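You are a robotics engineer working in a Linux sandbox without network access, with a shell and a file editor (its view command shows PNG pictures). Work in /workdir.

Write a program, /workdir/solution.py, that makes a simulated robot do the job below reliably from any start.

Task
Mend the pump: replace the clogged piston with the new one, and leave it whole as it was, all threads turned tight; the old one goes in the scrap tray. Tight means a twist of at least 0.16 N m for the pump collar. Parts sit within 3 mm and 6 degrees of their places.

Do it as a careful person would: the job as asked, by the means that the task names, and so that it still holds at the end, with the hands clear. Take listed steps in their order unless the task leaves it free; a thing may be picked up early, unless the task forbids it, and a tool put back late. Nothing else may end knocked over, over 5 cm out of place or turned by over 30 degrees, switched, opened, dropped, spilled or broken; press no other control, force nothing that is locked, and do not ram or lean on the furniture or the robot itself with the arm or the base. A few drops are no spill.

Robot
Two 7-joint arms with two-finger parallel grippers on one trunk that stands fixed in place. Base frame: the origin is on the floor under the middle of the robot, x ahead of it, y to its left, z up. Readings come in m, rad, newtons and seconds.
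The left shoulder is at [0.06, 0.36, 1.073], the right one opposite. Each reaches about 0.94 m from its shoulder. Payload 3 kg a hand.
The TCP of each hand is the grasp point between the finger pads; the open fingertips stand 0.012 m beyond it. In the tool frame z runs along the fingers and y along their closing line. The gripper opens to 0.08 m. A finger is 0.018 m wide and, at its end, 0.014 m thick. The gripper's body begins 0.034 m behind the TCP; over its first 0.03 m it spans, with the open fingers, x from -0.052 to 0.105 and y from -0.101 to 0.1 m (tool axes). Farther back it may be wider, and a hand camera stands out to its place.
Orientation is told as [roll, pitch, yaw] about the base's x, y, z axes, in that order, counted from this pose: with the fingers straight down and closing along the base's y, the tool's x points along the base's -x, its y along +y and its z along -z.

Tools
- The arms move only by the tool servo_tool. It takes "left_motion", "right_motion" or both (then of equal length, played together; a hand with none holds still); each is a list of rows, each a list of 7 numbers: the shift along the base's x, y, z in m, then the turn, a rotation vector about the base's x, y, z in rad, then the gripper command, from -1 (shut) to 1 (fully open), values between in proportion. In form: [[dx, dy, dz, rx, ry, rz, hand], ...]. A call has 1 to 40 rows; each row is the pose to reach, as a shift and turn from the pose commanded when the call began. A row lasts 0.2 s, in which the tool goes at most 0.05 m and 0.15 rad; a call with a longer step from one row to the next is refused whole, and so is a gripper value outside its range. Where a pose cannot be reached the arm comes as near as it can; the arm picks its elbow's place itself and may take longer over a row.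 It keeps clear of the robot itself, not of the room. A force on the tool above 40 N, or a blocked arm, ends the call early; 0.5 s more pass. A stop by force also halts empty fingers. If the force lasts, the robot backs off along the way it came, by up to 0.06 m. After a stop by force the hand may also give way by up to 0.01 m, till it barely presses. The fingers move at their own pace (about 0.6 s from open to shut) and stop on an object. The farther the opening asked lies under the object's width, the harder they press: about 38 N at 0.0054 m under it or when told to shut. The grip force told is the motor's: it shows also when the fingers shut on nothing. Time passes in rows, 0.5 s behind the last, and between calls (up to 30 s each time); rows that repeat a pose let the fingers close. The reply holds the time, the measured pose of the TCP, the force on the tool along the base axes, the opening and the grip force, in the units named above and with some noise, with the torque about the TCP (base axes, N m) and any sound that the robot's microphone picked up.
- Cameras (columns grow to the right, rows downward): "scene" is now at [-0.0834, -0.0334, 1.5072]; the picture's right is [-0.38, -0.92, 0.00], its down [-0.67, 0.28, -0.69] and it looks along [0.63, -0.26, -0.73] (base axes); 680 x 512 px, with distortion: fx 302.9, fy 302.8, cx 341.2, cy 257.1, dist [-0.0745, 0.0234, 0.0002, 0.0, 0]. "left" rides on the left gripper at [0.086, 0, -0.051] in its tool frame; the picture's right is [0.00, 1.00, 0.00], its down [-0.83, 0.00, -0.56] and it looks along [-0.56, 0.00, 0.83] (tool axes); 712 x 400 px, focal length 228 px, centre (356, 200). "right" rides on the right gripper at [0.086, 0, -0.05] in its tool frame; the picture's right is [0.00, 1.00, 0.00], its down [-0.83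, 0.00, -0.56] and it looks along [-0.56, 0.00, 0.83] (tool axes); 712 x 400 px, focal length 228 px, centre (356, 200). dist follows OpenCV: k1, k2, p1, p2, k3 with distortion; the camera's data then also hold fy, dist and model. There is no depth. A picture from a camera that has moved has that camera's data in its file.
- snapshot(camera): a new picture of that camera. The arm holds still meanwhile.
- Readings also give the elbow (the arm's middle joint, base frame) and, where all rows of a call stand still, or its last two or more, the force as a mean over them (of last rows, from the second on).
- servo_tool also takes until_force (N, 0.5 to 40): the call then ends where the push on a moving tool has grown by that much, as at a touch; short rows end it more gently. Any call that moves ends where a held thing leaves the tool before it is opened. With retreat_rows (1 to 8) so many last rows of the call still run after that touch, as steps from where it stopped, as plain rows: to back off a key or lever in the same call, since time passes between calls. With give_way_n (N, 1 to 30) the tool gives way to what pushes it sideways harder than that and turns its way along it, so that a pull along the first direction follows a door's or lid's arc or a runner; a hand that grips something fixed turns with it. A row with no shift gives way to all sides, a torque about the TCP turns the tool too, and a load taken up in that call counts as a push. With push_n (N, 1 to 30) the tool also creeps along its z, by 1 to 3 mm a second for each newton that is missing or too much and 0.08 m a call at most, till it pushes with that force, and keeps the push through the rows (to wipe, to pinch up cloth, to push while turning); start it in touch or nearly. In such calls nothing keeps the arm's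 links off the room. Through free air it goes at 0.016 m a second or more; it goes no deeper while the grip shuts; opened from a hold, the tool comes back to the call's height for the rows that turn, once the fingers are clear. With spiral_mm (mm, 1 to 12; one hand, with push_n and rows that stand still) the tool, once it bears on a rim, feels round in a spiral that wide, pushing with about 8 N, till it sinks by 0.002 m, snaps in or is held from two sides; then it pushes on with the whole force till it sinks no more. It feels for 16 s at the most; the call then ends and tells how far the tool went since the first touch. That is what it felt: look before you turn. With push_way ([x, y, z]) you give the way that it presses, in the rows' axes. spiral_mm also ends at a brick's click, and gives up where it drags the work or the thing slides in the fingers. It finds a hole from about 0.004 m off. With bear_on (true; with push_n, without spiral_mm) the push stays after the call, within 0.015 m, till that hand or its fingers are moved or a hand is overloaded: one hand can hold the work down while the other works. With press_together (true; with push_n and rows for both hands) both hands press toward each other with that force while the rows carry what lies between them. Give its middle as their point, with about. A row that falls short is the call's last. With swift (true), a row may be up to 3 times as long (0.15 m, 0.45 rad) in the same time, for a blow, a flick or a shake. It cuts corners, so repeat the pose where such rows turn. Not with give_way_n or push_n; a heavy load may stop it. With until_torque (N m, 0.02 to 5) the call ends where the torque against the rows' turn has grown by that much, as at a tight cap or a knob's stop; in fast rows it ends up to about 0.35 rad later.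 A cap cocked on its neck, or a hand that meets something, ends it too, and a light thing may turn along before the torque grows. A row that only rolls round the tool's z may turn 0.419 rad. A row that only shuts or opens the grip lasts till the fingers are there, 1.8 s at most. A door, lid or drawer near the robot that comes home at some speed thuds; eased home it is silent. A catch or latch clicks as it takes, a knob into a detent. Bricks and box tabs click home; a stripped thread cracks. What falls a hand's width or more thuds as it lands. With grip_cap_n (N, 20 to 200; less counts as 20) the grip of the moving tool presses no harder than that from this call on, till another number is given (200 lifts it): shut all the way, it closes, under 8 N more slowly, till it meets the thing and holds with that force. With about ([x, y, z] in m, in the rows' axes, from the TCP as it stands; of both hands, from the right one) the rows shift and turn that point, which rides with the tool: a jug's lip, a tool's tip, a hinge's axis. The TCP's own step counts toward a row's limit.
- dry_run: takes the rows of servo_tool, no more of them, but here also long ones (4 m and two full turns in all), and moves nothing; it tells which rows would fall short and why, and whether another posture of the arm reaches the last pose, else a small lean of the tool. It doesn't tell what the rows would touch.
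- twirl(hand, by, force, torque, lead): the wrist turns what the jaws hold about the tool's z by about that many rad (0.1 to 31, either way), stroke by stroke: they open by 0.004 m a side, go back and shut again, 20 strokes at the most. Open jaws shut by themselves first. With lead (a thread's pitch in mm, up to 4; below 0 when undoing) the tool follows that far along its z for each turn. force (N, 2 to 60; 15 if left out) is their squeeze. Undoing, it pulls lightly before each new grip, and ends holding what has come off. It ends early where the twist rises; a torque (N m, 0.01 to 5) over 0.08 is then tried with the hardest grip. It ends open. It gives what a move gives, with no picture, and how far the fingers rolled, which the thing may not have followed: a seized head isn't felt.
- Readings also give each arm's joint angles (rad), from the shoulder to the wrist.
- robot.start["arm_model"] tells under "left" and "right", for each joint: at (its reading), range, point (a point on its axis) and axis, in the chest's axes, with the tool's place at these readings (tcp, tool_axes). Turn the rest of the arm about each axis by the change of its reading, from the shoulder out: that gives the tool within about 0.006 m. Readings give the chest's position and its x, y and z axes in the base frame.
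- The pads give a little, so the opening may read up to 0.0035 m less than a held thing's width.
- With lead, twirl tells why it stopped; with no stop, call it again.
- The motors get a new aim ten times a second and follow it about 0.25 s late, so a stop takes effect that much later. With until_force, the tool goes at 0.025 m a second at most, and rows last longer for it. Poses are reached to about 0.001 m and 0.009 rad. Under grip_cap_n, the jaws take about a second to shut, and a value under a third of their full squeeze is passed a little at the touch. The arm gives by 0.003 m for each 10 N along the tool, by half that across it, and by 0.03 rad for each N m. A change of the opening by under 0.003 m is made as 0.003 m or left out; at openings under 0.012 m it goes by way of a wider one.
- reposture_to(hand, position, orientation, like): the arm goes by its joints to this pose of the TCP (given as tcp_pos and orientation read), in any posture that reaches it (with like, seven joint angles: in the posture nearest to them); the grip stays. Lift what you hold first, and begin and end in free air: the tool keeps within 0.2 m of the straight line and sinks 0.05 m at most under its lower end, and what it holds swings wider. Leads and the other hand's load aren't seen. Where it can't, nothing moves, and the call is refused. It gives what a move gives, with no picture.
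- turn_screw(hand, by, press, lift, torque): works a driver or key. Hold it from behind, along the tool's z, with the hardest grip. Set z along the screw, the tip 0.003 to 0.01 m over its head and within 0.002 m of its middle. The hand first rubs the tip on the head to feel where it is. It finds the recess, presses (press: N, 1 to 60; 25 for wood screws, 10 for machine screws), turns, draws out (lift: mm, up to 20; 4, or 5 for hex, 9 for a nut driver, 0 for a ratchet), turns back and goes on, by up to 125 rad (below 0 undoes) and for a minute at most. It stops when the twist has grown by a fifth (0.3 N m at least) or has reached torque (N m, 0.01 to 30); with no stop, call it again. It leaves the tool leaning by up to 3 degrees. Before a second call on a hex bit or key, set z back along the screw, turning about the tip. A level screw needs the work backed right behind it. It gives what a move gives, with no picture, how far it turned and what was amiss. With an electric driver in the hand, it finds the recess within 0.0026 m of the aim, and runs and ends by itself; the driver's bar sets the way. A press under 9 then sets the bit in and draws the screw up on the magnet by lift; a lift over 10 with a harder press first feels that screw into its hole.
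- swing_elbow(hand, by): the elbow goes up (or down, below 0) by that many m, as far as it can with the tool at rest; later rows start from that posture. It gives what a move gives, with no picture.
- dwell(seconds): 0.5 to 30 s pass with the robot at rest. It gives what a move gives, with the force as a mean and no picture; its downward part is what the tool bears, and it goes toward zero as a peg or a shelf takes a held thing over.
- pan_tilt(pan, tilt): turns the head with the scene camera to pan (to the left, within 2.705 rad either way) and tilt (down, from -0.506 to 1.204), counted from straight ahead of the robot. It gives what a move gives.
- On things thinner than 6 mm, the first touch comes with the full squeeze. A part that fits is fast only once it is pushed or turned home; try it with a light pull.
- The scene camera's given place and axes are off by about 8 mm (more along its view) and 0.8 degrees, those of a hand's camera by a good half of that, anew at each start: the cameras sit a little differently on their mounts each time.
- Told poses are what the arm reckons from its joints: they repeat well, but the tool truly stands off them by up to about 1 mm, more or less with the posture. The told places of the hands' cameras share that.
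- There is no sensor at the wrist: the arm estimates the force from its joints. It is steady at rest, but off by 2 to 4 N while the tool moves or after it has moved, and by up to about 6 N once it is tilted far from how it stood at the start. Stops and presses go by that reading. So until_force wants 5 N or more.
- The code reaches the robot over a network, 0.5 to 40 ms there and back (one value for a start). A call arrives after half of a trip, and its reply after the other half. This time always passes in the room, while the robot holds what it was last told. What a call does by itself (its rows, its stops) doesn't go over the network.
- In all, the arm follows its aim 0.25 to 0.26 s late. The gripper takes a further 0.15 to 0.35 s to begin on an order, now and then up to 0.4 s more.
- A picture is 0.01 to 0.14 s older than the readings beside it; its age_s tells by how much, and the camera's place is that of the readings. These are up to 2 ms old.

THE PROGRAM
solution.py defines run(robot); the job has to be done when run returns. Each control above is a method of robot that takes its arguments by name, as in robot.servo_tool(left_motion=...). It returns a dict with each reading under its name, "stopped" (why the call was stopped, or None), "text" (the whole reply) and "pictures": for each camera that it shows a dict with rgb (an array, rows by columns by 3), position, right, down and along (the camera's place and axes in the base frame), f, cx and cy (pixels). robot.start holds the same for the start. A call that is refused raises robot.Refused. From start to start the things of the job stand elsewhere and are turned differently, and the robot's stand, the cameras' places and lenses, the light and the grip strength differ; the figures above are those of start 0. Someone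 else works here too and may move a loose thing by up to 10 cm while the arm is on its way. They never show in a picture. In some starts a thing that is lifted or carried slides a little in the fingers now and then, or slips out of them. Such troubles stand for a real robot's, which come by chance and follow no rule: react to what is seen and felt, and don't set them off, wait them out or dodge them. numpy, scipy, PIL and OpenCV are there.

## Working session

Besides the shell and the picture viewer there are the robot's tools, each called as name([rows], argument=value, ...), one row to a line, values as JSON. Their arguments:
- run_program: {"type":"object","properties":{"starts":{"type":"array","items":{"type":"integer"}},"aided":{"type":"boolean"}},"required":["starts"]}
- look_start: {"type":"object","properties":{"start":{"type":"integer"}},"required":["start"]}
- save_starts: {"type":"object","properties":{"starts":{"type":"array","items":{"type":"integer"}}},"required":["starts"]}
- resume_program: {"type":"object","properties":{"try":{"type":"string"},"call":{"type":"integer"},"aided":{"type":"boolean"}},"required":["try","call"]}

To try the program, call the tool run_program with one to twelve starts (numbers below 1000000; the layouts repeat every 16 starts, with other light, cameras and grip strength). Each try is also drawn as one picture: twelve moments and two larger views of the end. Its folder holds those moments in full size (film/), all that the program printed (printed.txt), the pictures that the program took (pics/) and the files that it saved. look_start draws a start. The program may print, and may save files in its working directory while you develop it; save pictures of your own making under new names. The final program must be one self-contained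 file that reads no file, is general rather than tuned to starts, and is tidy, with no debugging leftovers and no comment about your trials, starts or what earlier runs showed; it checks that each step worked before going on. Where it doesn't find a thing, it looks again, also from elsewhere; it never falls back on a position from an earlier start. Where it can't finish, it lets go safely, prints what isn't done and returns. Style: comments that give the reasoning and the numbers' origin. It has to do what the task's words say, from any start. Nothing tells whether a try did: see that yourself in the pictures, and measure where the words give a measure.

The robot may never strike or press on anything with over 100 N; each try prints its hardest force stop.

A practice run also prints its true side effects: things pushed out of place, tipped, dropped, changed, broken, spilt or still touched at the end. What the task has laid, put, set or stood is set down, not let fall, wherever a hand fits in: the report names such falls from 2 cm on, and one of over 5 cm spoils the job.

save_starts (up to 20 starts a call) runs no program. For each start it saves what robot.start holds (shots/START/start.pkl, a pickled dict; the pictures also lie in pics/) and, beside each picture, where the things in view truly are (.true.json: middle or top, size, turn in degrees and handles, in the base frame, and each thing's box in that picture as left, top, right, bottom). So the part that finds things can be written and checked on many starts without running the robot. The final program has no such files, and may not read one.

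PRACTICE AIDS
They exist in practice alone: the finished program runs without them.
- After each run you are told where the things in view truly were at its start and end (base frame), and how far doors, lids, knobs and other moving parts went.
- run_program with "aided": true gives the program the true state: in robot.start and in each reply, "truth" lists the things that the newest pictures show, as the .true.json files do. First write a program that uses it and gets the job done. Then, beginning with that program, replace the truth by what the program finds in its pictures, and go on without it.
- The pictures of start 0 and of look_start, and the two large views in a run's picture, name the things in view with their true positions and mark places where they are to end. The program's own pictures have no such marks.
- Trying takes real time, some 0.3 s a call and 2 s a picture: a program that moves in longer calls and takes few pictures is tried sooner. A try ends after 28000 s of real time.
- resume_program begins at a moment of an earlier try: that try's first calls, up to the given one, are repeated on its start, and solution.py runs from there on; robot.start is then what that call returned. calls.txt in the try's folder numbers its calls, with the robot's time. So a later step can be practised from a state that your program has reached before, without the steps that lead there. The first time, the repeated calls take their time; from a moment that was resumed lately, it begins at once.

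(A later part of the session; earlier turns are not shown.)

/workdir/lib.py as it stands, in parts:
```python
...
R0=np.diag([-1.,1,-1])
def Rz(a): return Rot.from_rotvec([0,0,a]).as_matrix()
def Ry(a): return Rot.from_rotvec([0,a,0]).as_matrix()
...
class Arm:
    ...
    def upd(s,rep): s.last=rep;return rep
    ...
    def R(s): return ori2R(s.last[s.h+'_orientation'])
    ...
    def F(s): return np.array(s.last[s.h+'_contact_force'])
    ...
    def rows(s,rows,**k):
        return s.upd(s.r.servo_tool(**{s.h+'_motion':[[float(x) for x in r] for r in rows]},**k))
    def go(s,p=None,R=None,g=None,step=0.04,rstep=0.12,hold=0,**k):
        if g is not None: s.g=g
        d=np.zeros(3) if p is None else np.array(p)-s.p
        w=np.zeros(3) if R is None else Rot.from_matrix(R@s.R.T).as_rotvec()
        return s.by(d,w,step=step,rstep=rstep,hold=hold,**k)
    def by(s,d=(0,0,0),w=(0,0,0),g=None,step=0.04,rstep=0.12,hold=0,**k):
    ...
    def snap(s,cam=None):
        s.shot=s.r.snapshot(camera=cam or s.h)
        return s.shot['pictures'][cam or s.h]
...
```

View /workdir/v/a.png

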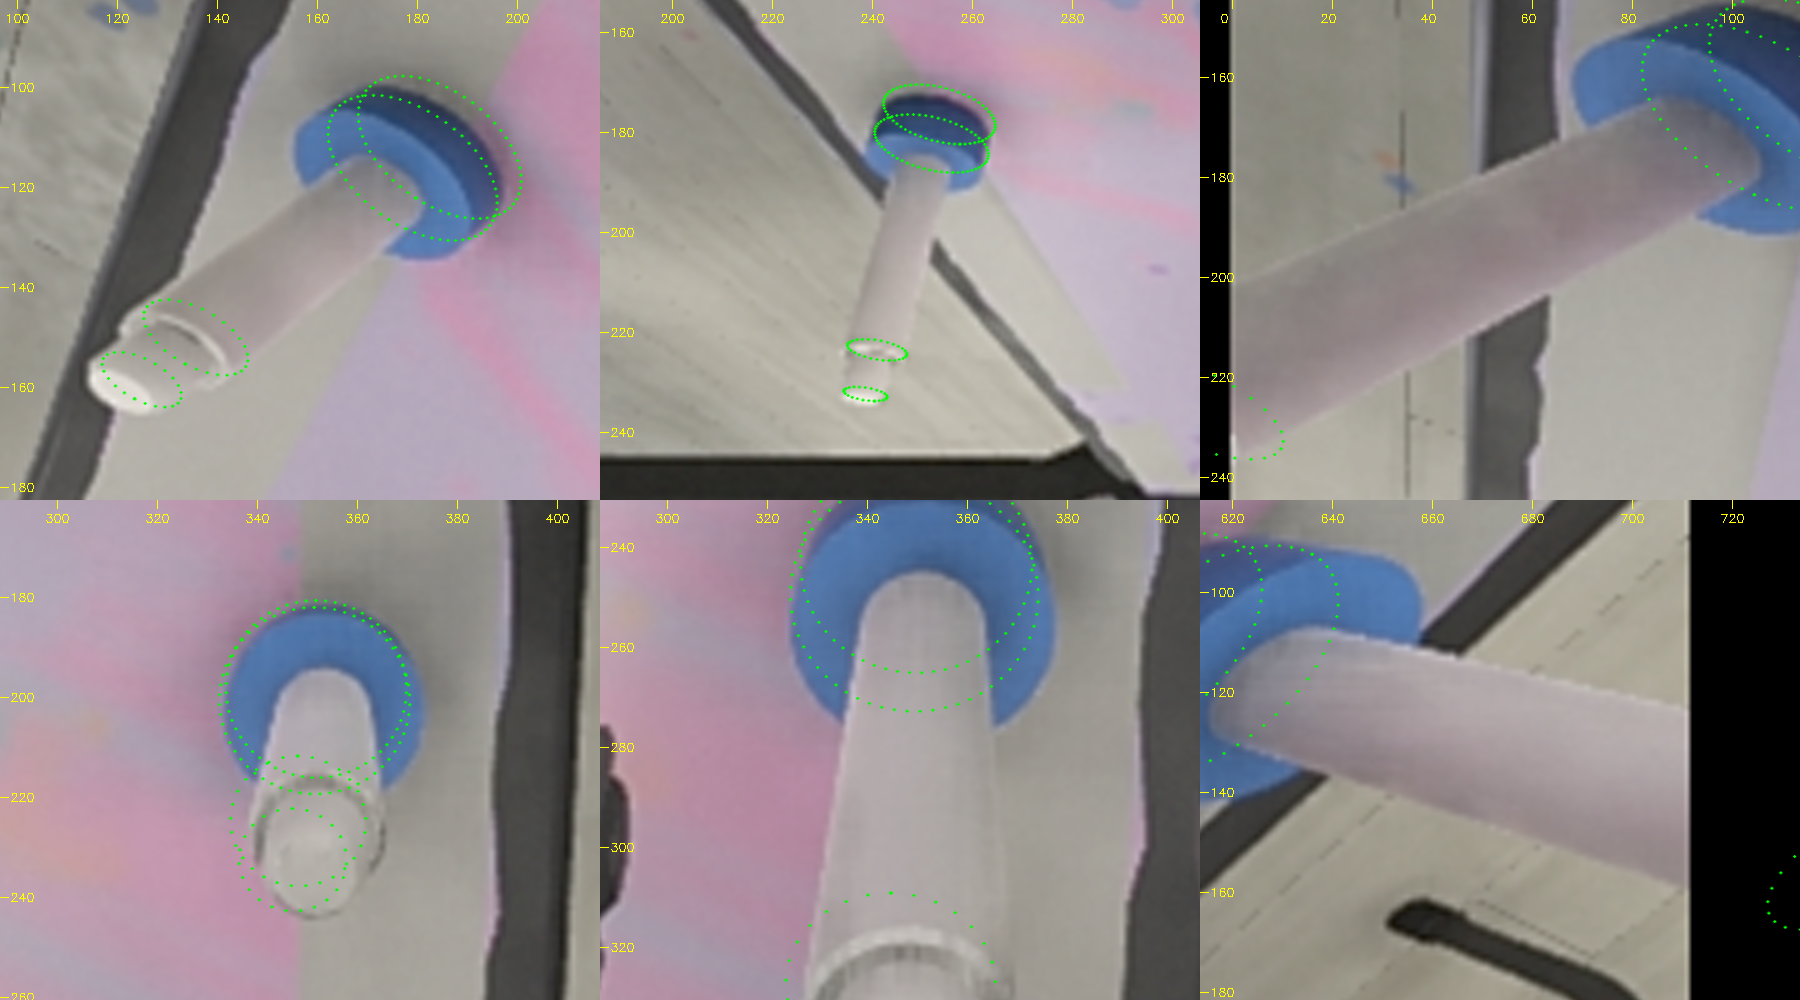

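```bash
cd /workdir; cat > e2.py <<'E'
import json
LOG=[]
def tr(rep,name):
    for t in rep.get('truth',[]):
        if t['name']==name: return t
class D(Arm):
    def look(s,tag):
        c=s.snap()
        LOG.append(dict(tag=tag,pos=[float(x) for x in c['position']],tcp=s.last['right_tcp_pos'],ori=s.last['right_orientation'],op=s.last['right_opening'],truth=s.shot.get('truth')))
        json.dump(LOG,open('log.json','w'))
        for t in s.shot['truth']: s.T[t['name']]=t
        return c
    def az(s,p): return np.arctan2(p[1]+0.36,p[0]-0.06)
    def dec(s,R,p):
        z=R[:,2];ax=np.cross([0,0,-1],z);n=np.linalg.norm(ax)
        tv=ax/max(n,1e-9)*np.arctan2(n,-z[2])
        M=Rot.from_rotvec(-tv).as_matrix()@R@R0.T
        yaw=np.arctan2(M[1,0],M[0,0]);c=s.az(p)+0.785
        return tv,(yaw-c+np.pi)%(2*np.pi)-np.pi+c
    def to(s,p,R=None,g=None,hold=1,step=0.04,**k):
        if g is not None: s.g=g
        p=np.array(p,float);p0,Ra=s.p,s.R
        if R is None: R=Ra
        t0,y0=s.dec(Ra,p0);t1,y1=s.dec(R,p)
        n=int(max(1,np.ceil(np.linalg.norm(p-p0)/step),np.ceil((abs(y1-y0)+np.linalg.norm(t1-t0))/0.13)))
        P=[(p0+(p-p0)*i/n,Rot.from_rotvec(t0+(t1-t0)*i/n).as_matrix()@Rz(y0+(y1-y0)*i/n)@R0) for i in range(n+1)]
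        for a in range(0,n,22):
            pa,Rb=P[a];rows=[[*(q-pa),*Rot.from_matrix(Q@Rb.T).as_rotvec(),s.g] for q,Q in P[a+1:a+23]]
            if a+22>=n: rows+=[rows[-1]]*hold
            r=s.rows(rows,**k);s.ev()
            if r['stopped']: break
    def ev(s):
        for l in s.last['text'].split('\n'):
            if not l.startswith(('left','right_','chest','head pan','time_s','right joints')) and 'as much as was asked' not in l: print('     >',l)
    def t(s,tag,name):
        s.look(tag);t=s.T[name];print(tag,'t',s.last['time_s'],'tcp',s.p,'op',s.last['right_opening'],s.last['right_gripper_force'],'|',t['centre'],t['yaw'],t['tilt']);return np.array(t['centre'])
def run(robot):
    A=D(robot,'right');L=Arm(robot,'left');A.T={t['name']:t for t in robot.start['truth']}
    L.go([L.p[0],L.p[1],1.2]);L.go([0.4,0.5,1.2]);A.last=L.last
    A.to([0.4,-0.5,1.2],R0)
    A.snap('scene');LOG.append(dict(tag='scene',truth=A.shot['truth']))
    for t in A.shot['truth']: A.T[t['name']]=t
    C=np.array(A.T['pump collar']['centre']);C[2]=0;Y=np.radians(A.T['pump collar']['yaw'])
    W=lambda x,y,z:C+Rz(Y)@[x,y,z]
    az=A.az(C);rad=np.array([np.cos(az),np.sin(az),0]);side=np.array([-np.sin(az),np.cos(az),0])
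    T=lambda tilt,yaw:Rot.from_rotvec(-side*tilt).as_matrix()@Rz(yaw)@R0
    for yaw,tilt,back in [(-0.8,0,0.04),(0.4,0.35,0.08),(1.57,0,0.04),(3.0,0.35,0.0)]:
        A.to(C-rad*back+[0,0,1.04],T(tilt,az+yaw));A.look('survey')
    for yaw,tilt,back in [(3.14,0.3,0.0),(1.57,0,0),(0,0.25,0.03)]:
        A.to(C-rad*back+[0,0,0.94],T(tilt,Y+yaw));A.look('close')
    N=np.array(A.T['new piston']['centre']);n=Rz(-Y)@(N-C);print('piston rel',n)
    spots=[(-0.23,-0.11),(-0.12,-0.11)] if n[0]>0 else [(-0.3,-0.11),(-0.2,-0.11)]
    Rh=Rz(Y+np.pi/2)@R0
    # head
    A.to(W(0,0,0.93),Rh);A.to(W(0,0,0.8875),Rh);A.to(W(0,0,0.8875),Rh);A.look('head_pre')
    A.by(g=-1,hold=4);A.t('head_grip','pump head')
    A.to(W(0,0,0.905),step=0.003);A.to(W(0,0,0.93));A.t('head_up','pump head')
    A.to(W(*spots[0],0.93));A.to(W(*spots[0],0.785));A.t('head_over','pump head')
    A.to(W(*spots[0],0.745),step=0.003,until_force=5);A.by(g=0.5,hold=3);A.to(W(*spots[0],0.81));A.t('head_parked','pump head');A.to(W(*spots[0],0.93),g=1)
    # collar
    A.to(W(0,0,0.93),Rh);A.look('rod');A.to(W(0,0,0.86),Rh);A.to(W(0,0,0.84),Rh,step=0.002,until_force=5);palm=A.p[2];print('palm',palm)
    for i in range(6):
        A.to(W(0,0,palm+0.002),Rz(A.last['right_orientation'][2])@R0)
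        A.upd(robot.twirl(hand='right',by=-7.5,force=30,lead=-3));A.ev();A.g=(A.last['right_opening']/0.04-1)
        if A.last['stopped']: break
    A.g=-1;A.t('collar_off','pump collar')
    A.to(A.p+[0,0,0.055],step=0.006);A.t('collar_up','pump collar')
    A.to(W(*spots[1],0.93),Rh);A.to(W(*spots[1],0.79));A.t('collar_over','pump collar')
    A.to(W(*spots[1],0.75),step=0.003,until_force=5);A.by(g=1,hold=3);A.to(W(*spots[1],0.81));A.t('collar_parked','pump collar');A.to(W(*spots[1],0.93),g=0)
    # old piston
    A.to(W(0,0,0.93),Rh);A.t('old_pre','clogged piston');A.to(W(0,0,0.861),Rh);A.by(g=-1,hold=4);A.t('old_grip','clogged piston')
    A.to(W(0,0,0.92),step=0.008);A.t('old_up','clogged piston')
    S=np.array(A.T['scrap tray']['centre'])
    A.to([S[0],S[1],0.92]);A.to([S[0],S[1],0.84]);A.t('old_over','clogged piston');A.to([S[0],S[1],0.79],step=0.003,until_force=5);A.by(g=0,hold=3);A.to([S[0],S[1],0.93]);A.t('old_parked','clogged piston')
    # new piston
    for k in range(3):
        N=np.array(A.T['new piston']['centre']);a=A.az(N);dist=np.hypot(N[0]-0.06,N[1]+0.36)
        tilt=float(np.clip((dist-0.76)/0.19,0.15,0.8))
        Rp=Rz(a)@Ry(-tilt)@Rz(np.pi)@R0;G=np.array([N[0],N[1],0.803]);pre=G-Rp[:,2]*0.06
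        A.to([pre[0],pre[1],0.95],Rp);A.t('new_far','new piston')
        if A.T['new piston']['tilt']>10: return
        if np.linalg.norm(np.array(A.T['new piston']['centre'])-N)>0.003: continue
        A.to(pre,Rp);N2=A.t('new_pre','new piston')
        if np.linalg.norm(N2-N)<0.003: break
        A.to([pre[0],pre[1],0.95],Rp)
    A.to(G,Rp,step=0.015);A.to(G,Rp);A.t('new_at','new piston');A.by(g=-1,hold=4);A.t('new_grip','new piston')
    A.to([G[0]-0.02,G[1],0.93]);A.t('new_up','new piston')
    Ri=Rz(A.az(C)-a)@Rp
    A.to(W(0,0,0.93),Ri);A.to(W(0,0,0.915),Ri);c=A.t('new_hover','new piston')
    A.to(A.p+[C[0]-c[0],C[1]-c[1],0]);A.to(A.p-[0,0,0.065],step=0.004,until_force=5);A.t('new_in','new piston')
    A.by(g=0,hold=3);A.to(A.p+[0,0,0.05]);A.t('new_left','new piston');A.to(A.p+[0,0,0.03],g=1)
    # collar
    c=np.array(A.T['pump collar']['centre'])
    A.to([c[0],c[1],0.94],Rh);A.to([c[0],c[1],0.81],Rh);c=A.t('collar_pre','pump collar')
    A.to([c[0],c[1],0.80],Rh);A.to([c[0],c[1],0.761],Rh);A.look('collar_at');A.by(g=-1,hold=4);A.t('collar_grip','pump collar')
    A.to([c[0],c[1],0.92]);A.to(W(0,0,0.92),Rh);A.to(W(0,0,0.91),Rh);c=A.t('collar_hover','pump collar');print(A.T['new piston'])
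    A.to(A.p+[C[0]-c[0],C[1]-c[1],0]);A.to([*A.p[:2],0.845],step=0.004,until_force=5);A.t('collar_on','pump collar')
    A.upd(robot.twirl(hand='right',by=3,force=30,lead=3,torque=0.25));A.ev();A.g=0.7;A.t('collar_started','pump collar')
    for i in range(6):
        A.to(W(0,0,palm+0.002+0.003),Rz(A.last['right_orientation'][2])@R0)
        A.upd(robot.twirl(hand='right',by=6,force=30,lead=3,torque=0.25));A.ev();A.t('collar_turned','pump collar')
        if A.last['stopped']: break
    A.to(A.p+[0,0,0.07],g=1);A.t('collar_done','new piston')
    # head
    c=np.array(A.T['pump head']['centre'])+Rz(Y)@[0,0.02,0]
    A.to([c[0],c[1],0.94],Rh);A.to([c[0],c[1],0.81],Rh);c=A.t('head_pre2','pump head')+Rz(Y)@[0,0.02,0]
    A.to([c[0],c[1],0.80],Rh);A.to([c[0],c[1],0.7555],Rh);A.look('head_at');A.by(g=-1,hold=4);A.t('head_grip2','pump head')
    A.to([c[0],c[1],0.925]);A.to(W(0,0,0.925),Rh);A.to(W(0,0,0.915),Rh);c=A.t('head_hover','pump head')+Rz(Y)@[0,0.02,0]
    r=np.array(A.T['new piston']['centre'])
    A.to(A.p+[r[0]-c[0],r[1]-c[1],0]);A.to([*A.p[:2],0.88],step=0.003,until_force=5);A.t('head_touch','pump head')
    A.to([*A.p[:2],0.875],step=0.002,until_force=22);A.t('head_pushed','pump head')
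    A.by(g=1,hold=3);A.to(A.p+[0,0,0.06]);A.t('end','pump head')
E
cat lib.py e2.py > solution.py
```

```text
(no output)
```

run_program(starts=[0], aided=true)

```text
start 0: the program ran to its end; ended at 357 s after 139 calls; force stops 0; side effects: none; picture: runs/011_start0/film.png
truly, at the start (base frame, m): new piston middle [0.851, -0.356, 0.782], turned -106.0 degrees; pump collar middle [0.75, -0.21, 0.834], turned 0.0 degrees; pump head middle [0.75, -0.23, 0.884], turned 0.0 degrees; clogged piston middle [0.75, -0.21, 0.84], turned 0.0 degrees; scrap top [0.49, -0.21, 0.744], turned 0.0 degrees; leaflet middle [0.671, -0.022, 0.873], turned 1.0 degrees; scrap tray middle [0.49, -0.21, 0.755], turned 0.0 degrees; leaflet middle [0.705, 0.201, 0.873], turned -180.0 degrees
truly, at the end (base frame, m): new piston middle [0.75, -0.21, 0.84], turned -93.0 degrees; pump collar middle [0.75, -0.21, 0.834], turned 7.0 degrees; pump head middle [0.75, -0.23, 0.884], turned 1.0 degrees; clogged piston middle [0.491, -0.209, 0.786], turned 0.0 degrees; scrap top [0.49, -0.21, 0.744], turned 0.0 degrees; leaflet middle [0.671, -0.022, 0.873], turned 1.0 degrees; scrap tray middle [0.49, -0.21, 0.755], turned 0.0 degrees; splash guard middle [0.41, 0.447, 0.793], turned -180.0 degrees; splash guard middle [0.41, 0.412, 0.793], turned -180.0 degrees; splash guard middle [0.41, 0.378, 0.793], turned -180.0 degrees; splash guard middle [0.41, 0.343, 0.793], turned -180.0 degrees; leaflet middle [0.705, 0.201, 0.873], turned -180.0 degrees
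1, -0.356, 0.782] -106.0 0
new_pre t 201.0 tcp [ 0.842  -0.3556  0.8626] op 0.0403 0.0 | [0.851, -0.356, 0.782] -106.0 0
new_at t 203.7 tcp [ 0.8519 -0.3565  0.8023] op 0.0403 0.0 | [0.851, -0.356, 0.782] -106.0 0
new_grip t 205.7 tcp [ 0.8519 -0.3564  0.8023] op 0.0132 38.2 | [0.851, -0.356, 0.783] -106.0 0
new_up t 207.2 tcp [ 0.8304 -0.3557  0.9303] op 0.0132 38.1 | [0.83, -0.355, 0.91] -106.0 0
new_hover t 209.9 tcp [ 0.7504 -0.2101  0.9144] op 0.0132 38.6 | [0.75, -0.21, 0.895] -93.0 1
new_in t 214.7 tcp [ 0.75   -0.2105  0.8605] op 0.0132 37.8 | [0.749, -0.211, 0.841] -93.0 1
new_left t 217.6 tcp [ 0.75   -0.2097  0.9101] op 0.0403 0.1 | [0.75, -0.21, 0.84] -93.0 0
collar_pre t 224.5 tcp [ 0.6303 -0.3198  0.8097] op 0.0801 0.1 | [0.63, -0.32, 0.75] 0.0 0
collar_grip t 228.4 tcp [ 0.6299 -0.32    0.7614] op 0.0529 38.6 | [0.63, -0.32, 0.75] 0.0 0
collar_hover t 232.6 tcp [ 0.7504 -0.2107  0.9106] op 0.0529 38.5 | [0.75, -0.211, 0.899] 0.0 0
{'name': 'new piston', 'centre': [0.75, -0.21, 0.84], 'size': [0.03, 0.03, 0.085], 'yaw': -93.0, 'tilt': 0, 'foot_top_z': [0.798, 0.883]}
collar_on t 237.4 tcp [ 0.7501 -0.2098  0.8548] op 0.0529 37.9 | [0.75, -0.21, 0.843] -1.0 0
     > fingers rolled: 3.002
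     > strokes: 2
collar_started t 245.5 tcp [ 0.7505 -0.2096  0.8543] op 0.0669 0.0 | [0.75, -0.21, 0.842] -173.0 0
     > fingers rolled: 6.004
     > strokes: 3
collar_turned t 274.5 tcp [ 0.7501 -0.2102  0.8508] op 0.068 0.1 | [0.75, -0.21, 0.839] -158.0 0
     > fingers rolled: 6.004
     > strokes: 3
collar_turned t 303.5 tcp [ 0.7497 -0.2096  0.8509] op 0.0669 0.0 | [0.75, -0.21, 0.836] -141.0 0
     > fingers rolled: 3.351
     > strokes: 3
     > stopped: the twist at the wrist rose to the torque asked for
collar_turned t 330.5 tcp [ 0.7497 -0.2099  0.8529] op 0.0666 0.1 | [0.75, -0.21, 0.834] 7.0 0
collar_done t 331.7 tcp [ 0.7494 -0.2101  0.923 ] op 0.0798 0.0 | [0.75, -0.21, 0.84] -93.0 0
head_pre2 t 337.4 tcp [ 0.5209 -0.3199  0.8105] op 0.0798 0.1 | [0.521, -0.34, 0.752] 0.0 0
head_grip2 t 342.1 tcp [ 0.5209 -0.3197  0.7548] op 0.0314 37.9 | [0.521, -0.34, 0.752] 0.0 0
head_hover t 346.9 tcp [ 0.7499 -0.2105  0.9154] op 0.0314 38.5 | [0.75, -0.23, 0.913] 1.0 0
head_touch t 350.7 tcp [ 0.7503 -0.2105  0.8883] op 0.0314 38.0 | [0.75, -0.23, 0.885] 1.0 0
     > heard: snap
head_pushed t 353.1 tcp [ 0.7501 -0.2103  0.8869] op 0.0314 37.9 | [0.75, -0.23, 0.884] 1.0 0
end t 356.6 tcp [ 0.7505 -0.2098  0.9466] op 0.0798 0.0 | [0.75, -0.23, 0.884] 1.0 0
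```

```bash
cd /workdir; cat runs/011_start0/printed.txt
```

```text
piston rel [ 0.101 -0.146  0.782]
head_grip t 36.1 tcp [ 0.7502 -0.2105  0.8872] op 0.0314 38.6 | [0.75, -0.23, 0.884] 0.0 0
     > heard: pop
head_up t 39.0 tcp [ 0.7499 -0.2098  0.9295] op 0.0314 37.9 | [0.75, -0.229, 0.926] 0.0 0
head_over t 42.7 tcp [ 0.519  -0.3196  0.785 ] op 0.0314 38.4 | [0.519, -0.339, 0.782] 0.0 0
head_parked t 48.7 tcp [ 0.5198 -0.3199  0.8096] op 0.0605 0.1 | [0.521, -0.34, 0.752] 0.0 0
palm 0.8489
     > fingers rolled: -7.505
     > strokes: 4
     > fingers rolled: -7.505
     > strokes: 3
     > fingers rolled: -6.283
     > strokes: 3
     > stopped: it has come off its thread and is still held
collar_off t 162.3 tcp [ 0.7502 -0.2095  0.8588] op 0.0532 28.3 | [0.75, -0.21, 0.85] 140.0 0
collar_up t 165.1 tcp [ 0.7501 -0.2097  0.914 ] op 0.0529 37.3 | [0.75, -0.21, 0.905] 140.0 0
collar_over t 171.2 tcp [ 0.6301 -0.3199  0.7895] op 0.0529 37.9 | [0.63, -0.32, 0.781] 0.0 0
collar_parked t 177.3 tcp [ 0.6296 -0.3202  0.81  ] op 0.0801 0.1 | [0.63, -0.32, 0.75] 0.0 0
old_pre t 180.6 tcp [ 0.7505 -0.2095  0.9298] op 0.04 0.0 | [0.75, -0.21, 0.84] 0.0 0
old_grip t 183.7 tcp [ 0.7498 -0.2108  0.8613] op 0.0132 37.7 | [0.75, -0.21, 0.841] 0.0 0
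old_up t 186.1 tcp [ 0.7501 -0.21    0.9199] op 0.0132 37.9 | [0.75, -0.209, 0.899] 0.0 0
old_over t 189.4 tcp [ 0.4892 -0.2096  0.84  ] op 0.0132 38.7 | [0.489, -0.209, 0.82] 0.0 0
old_parked t 195.9 tcp [ 0.4886 -0.2102  0.9301] op 0.0403 0.0 | [0.491, -0.209, 0.786] 0.0 0
new_far t 199.6 tcp [ 0.8416 -0.3561  0.9495] op 0.0403 0.0 | [0.851, -0.356, 0.782] -106.0 0
new_pre t 201.0 tcp [ 0.842  -0.3556  0.8626] op 0.0403 0.0 | [0.851, -0.356, 0.782] -106.0 0
new_at t 203.7 tcp [ 0.8519 -0.3565  0.8023] op 0.0403 0.0 | [0.851, -0.356, 0.782] -106.0 0
new_grip t 205.7 tcp [ 0.8519 -0.3564  0.8023] op 0.0132 38.2 | [0.851, -0.356, 0.783] -106.0 0
new_up t 207.2 tcp [ 0.8304 -0.3557  0.9303] op 0.0132 38.1 | [0.83, -0.355, 0.91] -106.0 0
new_hover t 209.9 tcp [ 0.7504 -0.2101  0.9144] op 0.0132 38.6 | [0.75, -0.21, 0.895] -93.0 1
new_in t 214.7 tcp [ 0.75   -0.2105  0.8605] op 0.0132 37.8 | [0.749, -0.211, 0.841] -93.0 1
new_left t 217.6 tcp [ 0.75   -0.2097  0.9101] op 0.0403 0.1 | [0.75, -0.21, 0.84] -93.0 0
collar_pre t 224.5 tcp [ 0.6303 -0.3198  0.8097] op 0.0801 0.1 | [0.63, -0.32, 0.75] 0.0 0
collar_grip t 228.4 tcp [ 0.6299 -0.32    0.7614] op 0.0529 38.6 | [0.63, -0.32, 0.75] 0.0 0
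collar_hover t 232.6 tcp [ 0.7504 -0.2107  0.9106] op 0.0529 38.5 | [0.75, -0.211, 0.899] 0.0 0
{'name': 'new piston', 'centre': [0.75, -0.21, 0.84], 'size': [0.03, 0.03, 0.085], 'yaw': -93.0, 'tilt': 0, 'foot_top_z': [0.798, 0.883]}
collar_on t 237.4 tcp [ 0.7501 -0.2098  0.8548] op 0.0529 37.9 | [0.75, -0.21, 0.843] -1.0 0
     > fingers rolled: 3.002
     > strokes: 2
collar_started t 245.5 tcp [ 0.7505 -0.2096  0.8543] op 0.0669 0.0 | [0.75, -0.21, 0.842] -173.0 0
     > fingers rolled: 6.004
     > strokes: 3
collar_turned t 274.5 tcp [ 0.7501 -0.2102  0.8508] op 0.068 0.1 | [0.75, -0.21, 0.839] -158.0 0
     > fingers rolled: 6.004
     > strokes: 3
collar_turned t 303.5 tcp [ 0.7497 -0.2096  0.8509] op 0.0669 0.0 | [0.75, -0.21, 0.836] -141.0 0
     > fingers rolled: 3.351
     > strokes: 3
     > stopped: the twist at the wrist rose to the torque asked for
collar_turned t 330.5 tcp [ 0.7497 -0.2099  0.8529] op 0.0666 0.1 | [0.75, -0.21, 0.834] 7.0 0
collar_done t 331.7 tcp [ 0.7494 -0.2101  0.923 ] op 0.0798 0.0 | [0.75, -0.21, 0.84] -93.0 0
head_pre2 t 337.4 tcp [ 0.5209 -0.3199  0.8105] op 0.0798 0.1 | [0.521, -0.34, 0.752] 0.0 0
head_grip2 t 342.1 tcp [ 0.5209 -0.3197  0.7548] op 0.0314 37.9 | [0.521, -0.34, 0.752] 0.0 0
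head_hover t 346.9 tcp [ 0.7499 -0.2105  0.9154] op 0.0314 38.5 | [0.75, -0.23, 0.913] 1.0 0
head_touch t 350.7 tcp [ 0.7503 -0.2105  0.8883] op 0.0314 38.0 | [0.75, -0.23, 0.885] 1.0 0
     > heard: snap
head_pushed t 353.1 tcp [ 0.7501 -0.2103  0.8869] op 0.0314 37.9 | [0.75, -0.23, 0.884] 1.0 0
end t 356.6 tcp [ 0.7505 -0.2098  0.9466] op 0.0798 0.0 | [0.75, -0.23, 0.884] 1.0 0
```

```bash
cd /workdir; python3 - <<'E'
s=open('e2.py').read()
a=s.index("def run(robot)")
open('e2base.py','w').write(s[:a])
E
cat > e3.py <<'E'
def run(robot):
    A=D(robot,'right');L=Arm(robot,'left');A.T={t['name']:t for t in robot.start['truth']}
    L.go([0.4,0.5,1.2]);A.last=L.last
    C=np.array(A.T['pump collar']['centre']);C[2]=0;Y=np.radians(A.T['pump collar']['yaw'])
    W=lambda x,y,z:C+Rz(Y)@[x,y,z]
    Rh=Rz(Y+np.pi/2)@R0
    A.to(W(0,0,0.95),Rh);A.to(W(0,0,0.8875),Rh)
    A.by(g=-1,hold=4);A.to(W(0,0,0.905),step=0.003);A.to(W(0,0,0.93))
    A.to(W(-0.2,-0.11,0.93));A.to(W(-0.2,-0.11,0.76));A.to(W(-0.2,-0.11,0.745),step=0.003,until_force=5);A.by(g=1,hold=3);A.to(W(-0.2,-0.11,0.93))
    A.to(W(0,0,0.93),Rh);A.to(W(0,0,0.851),Rh);A.to(W(0,0,0.851),Rh)
    def tz(tag): print(tag,'t',A.last['time_s'],'yaw',A.last['right_orientation'][2],'Tz',A.last['right_wrist_torque'][2],'Fz',A.F[2],'op',A.last['right_opening'],'q7',A.last['right_joint angles'][6]);A.ev()
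    for s in (1,1,-1,-1): A.by(w=[0,0,0.05*s],hold=2);tz('free %d'%s)
    A.by(g=-1,hold=4);tz('grip')
    for i in range(8): A.by(w=[0,0,0.06],hold=2);tz('undo')
    A.t('undone','pump collar')
    t=A.last['time_s'];A.rows([[0,0,0.00019*i,0,0,0.4*i,-1] for i in range(1,4)]);tz('fast undo')
    A.rows([[0,0,-0.00019*i,0,0,-0.4*i,-1] for i in range(1,4)]);tz('fast back')
    for i in range(40):
        A.by(w=[0,0,-0.06],hold=2);tz('tight')
        if i%8==7: A.t('tight','pump collar')
        if 'heard' in A.last['text']: break
    A.t('end','pump collar')
    A.by(g=0.7,hold=2);tz('open')
    A.rows([[0,0,0,0,0,0.4*i,0.7] for i in range(1,11)]);tz('fast 4 rad')
    A.rows([[0,0,0,0,0,-0.4*i,0.7] for i in range(1,13)]);tz('fast -4.8 rad')
    print(A.last['text'])
    r=robot.dry_run(right_motion=[[0.1,0,0.1,0,0,0,1],[0.3,0.0,0.1,0,0,0,1]]);print(r)
    r=robot.dry_run(right_motion=[[0.0,0,0.1,0,0,0,1]]);print(r)
E
cat lib.py e2base.py e3.py > solution.py
```

```text
(no output)
```

run_program(starts=[3], aided=true)

```text
start 3: the program ran to its end; ended at 93 s after 81 calls; force stops 0; side effects: none; picture: runs/012_start3/film.png
truly, at the start (base frame, m): new piston middle [0.855, -0.22, 0.782], turned -111.0 degrees; pump collar middle [0.7, -0.11, 0.834], turned 0.0 degrees; pump head middle [0.7, -0.13, 0.884], turned 0.0 degrees; clogged piston middle [0.7, -0.11, 0.84], turned 0.0 degrees; scrap top [0.44, -0.11, 0.744], turned 0.0 degrees; leaflet middle [0.706, 0.085, 0.873], turned -1.0 degrees; leaflet middle [0.655, 0.301, 0.873], turned -180.0 degrees; scrap tray middle [0.44, -0.11, 0.755], turned 0.0 degrees
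truly, at the end (base frame, m): new piston middle [0.855, -0.22, 0.782], turned -111.0 degrees; pump collar middle [0.7, -0.11, 0.834], turned 0.0 degrees; pump head middle [0.501, -0.24, 0.752], turned 0.0 degrees; clogged piston middle [0.7, -0.11, 0.84], turned 0.0 degrees; scrap top [0.44, -0.11, 0.744], turned 0.0 degrees; leaflet middle [0.706, 0.085, 0.873], turned -1.0 degrees; scrap tray middle [0.44, -0.11, 0.755], turned 0.0 degrees; splash guard middle [0.36, 0.512, 0.793], turned -180.0 degrees; splash guard middle [0.36, 0.478, 0.793], turned -180.0 degrees; splash guard middle [0.36, 0.547, 0.793], turned -180.0 degrees; splash guard middle [0.36, 0.443, 0.793], turned -180.0 degrees; leaflet middle [0.655, 0.301, 0.873], turned -180.0 degrees
top_z': [0.74, 0.77]}, {'name': 'splash guard', 'centre': [0.36, 0.512, 0.793], 'size': [0.234, 0.005, 0.095], 'yaw': -180.0, 'tilt': 0, 'foot_top_z': [0.746, 0.841]}, {'name': 'splash guard', 'centre': [0.36, 0.478, 0.793], 'size': [0.234, 0.005, 0.095], 'yaw': -180.0, 'tilt': 0, 'foot_top_z': [0.746, 0.841]}, {'name': 'splash guard', 'centre': [0.36, 0.547, 0.793], 'size': [0.234, 0.005, 0.095], 'yaw': -180.0, 'tilt': 0, 'foot_top_z': [0.746, 0.841]}, {'name': 'splash guard', 'centre': [0.36, 0.443, 0.793], 'size': [0.234, 0.005, 0.095], 'yaw': -180.0, 'tilt': 0, 'foot_top_z': [0.746, 0.841]}, {'name': 'leaflet', 'centre': [0.655, 0.301, 0.873], 'size': [0.42, 0.193, 0.265], 'yaw': -180.0, 'tilt': 0, 'foot_top_z': [0.74, 1.005]}], 'pictures': {}}
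{'stopped': None, 'text': 'every row is in reach', 'every row is in reach': '', 'truth': [{'name': 'new piston', 'centre': [0.855, -0.22, 0.782], 'size': [0.03, 0.03, 0.085], 'yaw': -111.0, 'tilt': 0, 'foot_top_z': [0.74, 0.825]}, {'name': 'pump collar', 'centre': [0.7, -0.11, 0.834], 'size': [0.054, 0.054, 0.02], 'yaw': 0.0, 'tilt': 0, 'foot_top_z': [0.824, 0.844]}, {'name': 'pump head', 'centre': [0.501, -0.24, 0.752], 'size': [0.032, 0.072, 0.024], 'yaw': 0.0, 'tilt': 0, 'foot_top_z': [0.74, 0.764]}, {'name': 'clogged piston', 'centre': [0.7, -0.11, 0.84], 'size': [0.03, 0.03, 0.085], 'yaw': 0.0, 'tilt': 0, 'foot_top_z': [0.798, 0.883]}, {'name': 'scrap', 'top': [0.44, -0.11, 0.744], 'size': [0.154, 0.104], 'yaw': 0.0}, {'name': 'leaflet', 'centre': [0.706, 0.085, 0.873], 'size': [0.42, 0.193, 0.265], 'yaw': -1.0, 'tilt': 0, 'foot_top_z': [0.74, 1.005]}, {'name': 'scrap tray', 'centre': [0.44, -0.11, 0.755], 'size': [0.17, 0.12, 0.03], 'yaw': 0.0, 'tilt': 0, 'foot_top_z': [0.74, 0.77]}, {'name': 'splash guard', 'centre': [0.36, 0.512, 0.793], 'size': [0.234, 0.005, 0.095], 'yaw': -180.0, 'tilt': 0, 'foot_top_z': [0.746, 0.841]}, {'name': 'splash guard', 'centre': [0.36, 0.478, 0.793], 'size': [0.234, 0.005, 0.095], 'yaw': -180.0, 'tilt': 0, 'foot_top_z': [0.746, 0.841]}, {'name': 'splash guard', 'centre': [0.36, 0.547, 0.793], 'size': [0.234, 0.005, 0.095], 'yaw': -180.0, 'tilt': 0, 'foot_top_z': [0.746, 0.841]}, {'name': 'splash guard', 'centre': [0.36, 0.443, 0.793], 'size': [0.234, 0.005, 0.095], 'yaw': -180.0, 'tilt': 0, 'foot_top_z': [0.746, 0.841]}, {'name': 'leaflet', 'centre': [0.655, 0.301, 0.873], 'size': [0.42, 0.193, 0.265], 'yaw': -180.0, 'tilt': 0, 'foot_top_z': [0.74, 1.005]}], 'pictures': {}}
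```

```bash
cd /workdir; head -c 5000 runs/012_start3/printed.txt
```

```text
     > heard: pop
free 1 t 25.8 yaw 1.618 Tz 0.16 Fz -1.1 op 0.0796 q7 -1.126
free 1 t 26.9 yaw 1.667 Tz 0.05 Fz -1.7 op 0.0796 q7 -1.169
free -1 t 28.0 yaw 1.62 Tz 0.08 Fz -0.4 op 0.0796 q7 -1.129
free -1 t 29.1 yaw 1.573 Tz 0.15 Fz -0.5 op 0.0796 q7 -1.086
grip t 31.0 yaw 1.571 Tz 0.29 Fz -0.7 op 0.0528 q7 -1.084
undo t 32.1 yaw 1.616 Tz -0.32 Fz -1.5 op 0.0528 q7 -1.126
undo t 33.2 yaw 1.683 Tz -0.4 Fz -1.6 op 0.0528 q7 -1.185
undo t 34.3 yaw 1.742 Tz -0.25 Fz -1.9 op 0.0528 q7 -1.239
undo t 35.4 yaw 1.803 Tz -0.3 Fz -1.0 op 0.0528 q7 -1.295
undo t 36.5 yaw 1.868 Tz -0.17 Fz -1.3 op 0.0528 q7 -1.351
undo t 37.6 yaw 1.923 Tz -0.04 Fz -0.4 op 0.0528 q7 -1.403
undo t 38.7 yaw 1.984 Tz -0.09 Fz -1.2 op 0.0528 q7 -1.459
undo t 39.8 yaw 2.045 Tz -0.01 Fz 0.0 op 0.0528 q7 -1.513
undone t 39.8 tcp [ 0.6998 -0.1093  0.8516] op 0.0528 35.7 | [0.7, -0.11, 0.834] 27.0 0
fast undo t 40.9 yaw -3.026 Tz -0.06 Fz -1.4 op 0.0528 q7 -2.609
fast back t 42.0 yaw 2.04 Tz 0.01 Fz 0.7 op 0.0528 q7 -1.504
tight t 43.1 yaw 1.985 Tz 0.13 Fz 0.3 op 0.0528 q7 -1.452
tight t 44.2 yaw 1.927 Tz 0.17 Fz -1.2 op 0.0528 q7 -1.403
tight t 45.3 yaw 1.876 Tz -0.04 Fz -1.0 op 0.0528 q7 -1.354
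tight t 46.4 yaw 1.815 Tz 0.09 Fz -0.1 op 0.0528 q7 -1.299
tight t 47.5 yaw 1.754 Tz 0.2 Fz -0.5 op 0.0528 q7 -1.248
tight t 48.6 yaw 1.696 Tz 0.25 Fz -0.4 op 0.0528 q7 -1.196
tight t 49.7 yaw 1.641 Tz 0.22 Fz -1.3 op 0.0528 q7 -1.143
tight t 50.8 yaw 1.576 Tz 0.08 Fz -0.9 op 0.0528 q7 -1.086
tight t 50.8 tcp [ 0.6998 -0.1094  0.8514] op 0.0528 36.0 | [0.7, -0.11, 0.834] 0.0 0
tight t 51.9 yaw 1.525 Tz 0.67 Fz -1.0 op 0.0526 q7 -1.038
tight t 53.0 yaw 1.465 Tz 0.46 Fz -2.3 op 0.0524 q7 -0.983
tight t 54.1 yaw 1.398 Tz 0.24 Fz -1.1 op 0.052 q7 -0.923
tight t 55.2 yaw 1.337 Tz 0.24 Fz -2.5 op 0.0514 q7 -0.869
tight t 56.3 yaw 1.297 Tz 0.89 Fz -2.1 op 0.0512 q7 -0.831
tight t 57.5 yaw 1.238 Tz 1.17 Fz -0.9 op 0.0518 q7 -0.777
tight t 58.5 yaw 1.173 Tz 0.84 Fz -1.4 op 0.0522 q7 -0.719
tight t 59.6 yaw 1.112 Tz 0.94 Fz -1.5 op 0.0526 q7 -0.665
tight t 59.6 tcp [ 0.6994 -0.1102  0.8513] op 0.0526 35.4 | [0.7, -0.11, 0.834] 0.0 0
tight t 60.8 yaw 1.049 Tz 0.77 Fz -1.1 op 0.0528 q7 -0.607
tight t 61.9 yaw 0.981 Tz 0.38 Fz -1.7 op 0.0526 q7 -0.559
tight t 63.0 yaw 0.918 Tz 0.46 Fz -1.1 op 0.0522 q7 -0.497
tight t 64.1 yaw 0.855 Tz 0.17 Fz -1.7 op 0.0518 q7 -0.442
tight t 65.2 yaw 0.805 Tz 0.55 Fz -0.9 op 0.0514 q7 -0.394
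tight t 66.3 yaw 0.756 Tz 0.96 Fz -1.2 op 0.0514 q7 -0.351
tight t 67.4 yaw 0.702 Tz 0.97 Fz -1.6 op 0.052 q7 -0.302
tight t 68.5 yaw 0.633 Tz 0.93 Fz -1.4 op 0.0524 q7 -0.241
tight t 68.5 tcp [ 0.6997 -0.1098  0.8511] op 0.0524 35.3 | [0.7, -0.11, 0.834] 0.0 0
tight t 69.6 yaw 0.569 Tz 0.7 Fz -0.9 op 0.0526 q7 -0.182
tight t 70.7 yaw 0.504 Tz 0.74 Fz -1.5 op 0.0528 q7 -0.126
tight t 71.8 yaw 0.441 Tz 0.51 Fz -2.9 op 0.0524 q7 -0.068
tight t 72.9 yaw 0.379 Tz 0.36 Fz -1.0 op 0.0522 q7 -0.01
tight t 74.0 yaw 0.311 Tz 0.17 Fz -0.4 op 0.0516 q7 0.049
tight t 75.1 yaw 0.265 Tz 0.63 Fz -1.3 op 0.0512 q7 0.093
tight t 76.2 yaw 0.216 Tz 1.07 Fz -2.2 op 0.0516 q7 0.136
tight t 77.3 yaw 0.157 Tz 0.93 Fz -0.8 op 0.052 q7 0.192
tight t 77.3 tcp [ 0.6998 -0.1098  0.8512] op 0.052 33.4 | [0.7, -0.11, 0.834] 0.0 0
tight t 78.4 yaw 0.093 Tz 0.89 Fz -0.9 op 0.0524 q7 0.25
tight t 79.5 yaw 0.03 Tz 0.59 Fz -1.2 op 0.0528 q7 0.307
tight t 80.6 yaw -0.035 Tz 0.74 Fz -2.3 op 0.0528 q7 0.367
tight t 81.7 yaw -0.096 Tz 0.51 Fz -0.9 op 0.0524 q7 0.422
tight t 82.8 yaw -0.164 Tz 0.31 Fz -0.7 op 0.052 q7 0.483
tight t 83.9 yaw -0.225 Tz 0.24 Fz -1.7 op 0.0516 q7 0.539
tight t 85.0 yaw -0.269 Tz 0.72 Fz -1.6 op 0.0512 q7 0.581
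tight t 86.1 yaw -0.323 Tz 1.1 Fz -2.2 op 0.0516 q7 0.63
tight t 86.1 tcp [ 0.7001 -0.1099  0.8513] op 0.0516 32.5 | [0.7, -0.11, 0.834] 0.0 0
end t 86.1 tcp [ 0.7001 -0.1099  0.8513] op 0.0516 32.5 | [0.7, -0.11, 0.834] 0.0 0
open t 87.7 yaw -0.353 Tz -0.04 Fz -2.0 op 0.0676 q7 0.653
fast 4 rad t 90.3 yaw -2.629 Tz 0.1 Fz -0.9 op 0.0676 q7 -2.981
fast -4.8 rad t 93.2 yaw -1.162 Tz -0.01 Fz -1.5 op 0.0676 q7 1.396
time_s: 93.2
left_tcp_pos: [0.3998, 0.4995, 1.2002]
left_orientation: [-0.002, 0.0, -0.003]
left_contact_force: [-0.3, -0.2, 1.0]
left_wrist_torque: [-0.02, 0.05, 0.0]
left_opening: 0.08
left_gripper_force: 0.0
left_joint angles: [0.045, -0.648, -0.325, 2.313, -0.194, 1.454, -0.199]
left_elbow: [-0.067, 0.3921, 1.3719]
right_tcp_pos: [0.7007, -0.1107, 0.852]
right_orientation: [0.003, -0.003, -1.162]
right_contact_force: [0.3, 0.2, -1.5]
right_wrist_torque: [-0.25, 0.05, -0.01]
right_opening: 0.0676
right_gripper_force: 0.0
right_joint angles: [0.607, 0.71, -0.274, 1.642, 0.239, 0.82, 1.396]
right_elbow: [0.2911, -0.2259, 1.2609]
right joints allow a turn about the tool's z of: [1.047, -5.585]
chest position: [0.0001, -0.0001, 1.0732]
chest axes: [[1.0, 0.0001, 0.0], [-0.0001, 1.0, 0.0002], [0.0, -0.0002, 1.0]]
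head pan, tilt: [-0.093, 0.853]
{'stopped': None, 'text': 'right hand would fall short: row 2 (row 2: the arm is stretched; short 
```

```bash
cd /workdir; python3 - <<'E'
s=open('e2.py').read()
a=s.index("    for i in range(6):\n        A.to(W(0,0,palm+0.002),");b=s.index("    A.g=-1;A.t('collar_off'")
s=s[:a]+'''    lo,hi=az-1.6,az+3.2
    def tz(tag): print(tag,'t',A.last['time_s'],'p',A.p,'yaw',A.last['right_orientation'][2],'Tz',A.last['right_wrist_torque'][2],'F',A.F,'op',A.last['right_opening'],'q',A.last['right_joint angles']);A.ev()
    def roll(to,dz,g,**k):
        y=A.dec(A.R,A.p)[1];n=int(np.ceil(abs(to-y)/0.4))
        A.g=g;A.rows([[0,0,dz*i/n,0,0,(to-y)*i/n,g] for i in range(1,n+1)],**k)
    for i in range(6):
        roll(lo,0,0.7);A.to(W(0,0,palm+0.002),Rz(lo)@R0);A.by(g=-1);tz('grip')
        roll(hi,0.0023,-1);tz('undone');z=A.p[2]
        A.by([0,0,0.004],step=0.002);tz('pull')
        if A.p[2]-z>0.0025: break
        A.by([0,0,-0.004]);A.by(g=0.7)
'''+s[b:]
a=s.index("    A.upd(robot.twirl(hand='right',by=3,");b=s.index("    A.to(A.p+[0,0,0.07],g=1)")
s=s[:a]+'''    roll(lo,-0.003,-1,until_torque=0.4);tz('start');A.t('collar_started','pump collar')
    for i in range(2):
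        A.by(g=0.7);roll(hi,0,0.7);A.to(W(0,0,palm+0.0045),Rz(hi)@R0);A.by(g=-1);tz('grip')
        roll(lo,-0.0023,-1,until_torque=0.4);tz('turned');A.t('collar_turned','pump collar')
    A.by(g=0.7);roll(hi,0,0.7)
    for i in range(3):
        A.to(W(0,0,palm+0.0045),Rz(A.last['right_orientation'][2])@R0)
        A.upd(robot.twirl(hand='right',by=6,force=30,lead=3,torque=0.5));tz('twirl');A.t('collar_turned','pump collar')
        if A.last['stopped']: break
    A.by(g=-1);tz('grip');A.by(w=[0,0,-0.2],rstep=0.02,until_torque=0.5);tz('proof');A.t('collar_proof','pump collar');A.by(g=1)
'''+s[b:]
s=s.replace("A.to(W(*spots[1],0.93),Rh);A.to(W(*spots[1],0.79))","A.to(W(*spots[1],0.93),Rh);A.to(W(*spots[1],0.79))")
open('e2.py','w').write(s)
E
cat lib.py e2.py > solution.py
```

```text
(no output)
```

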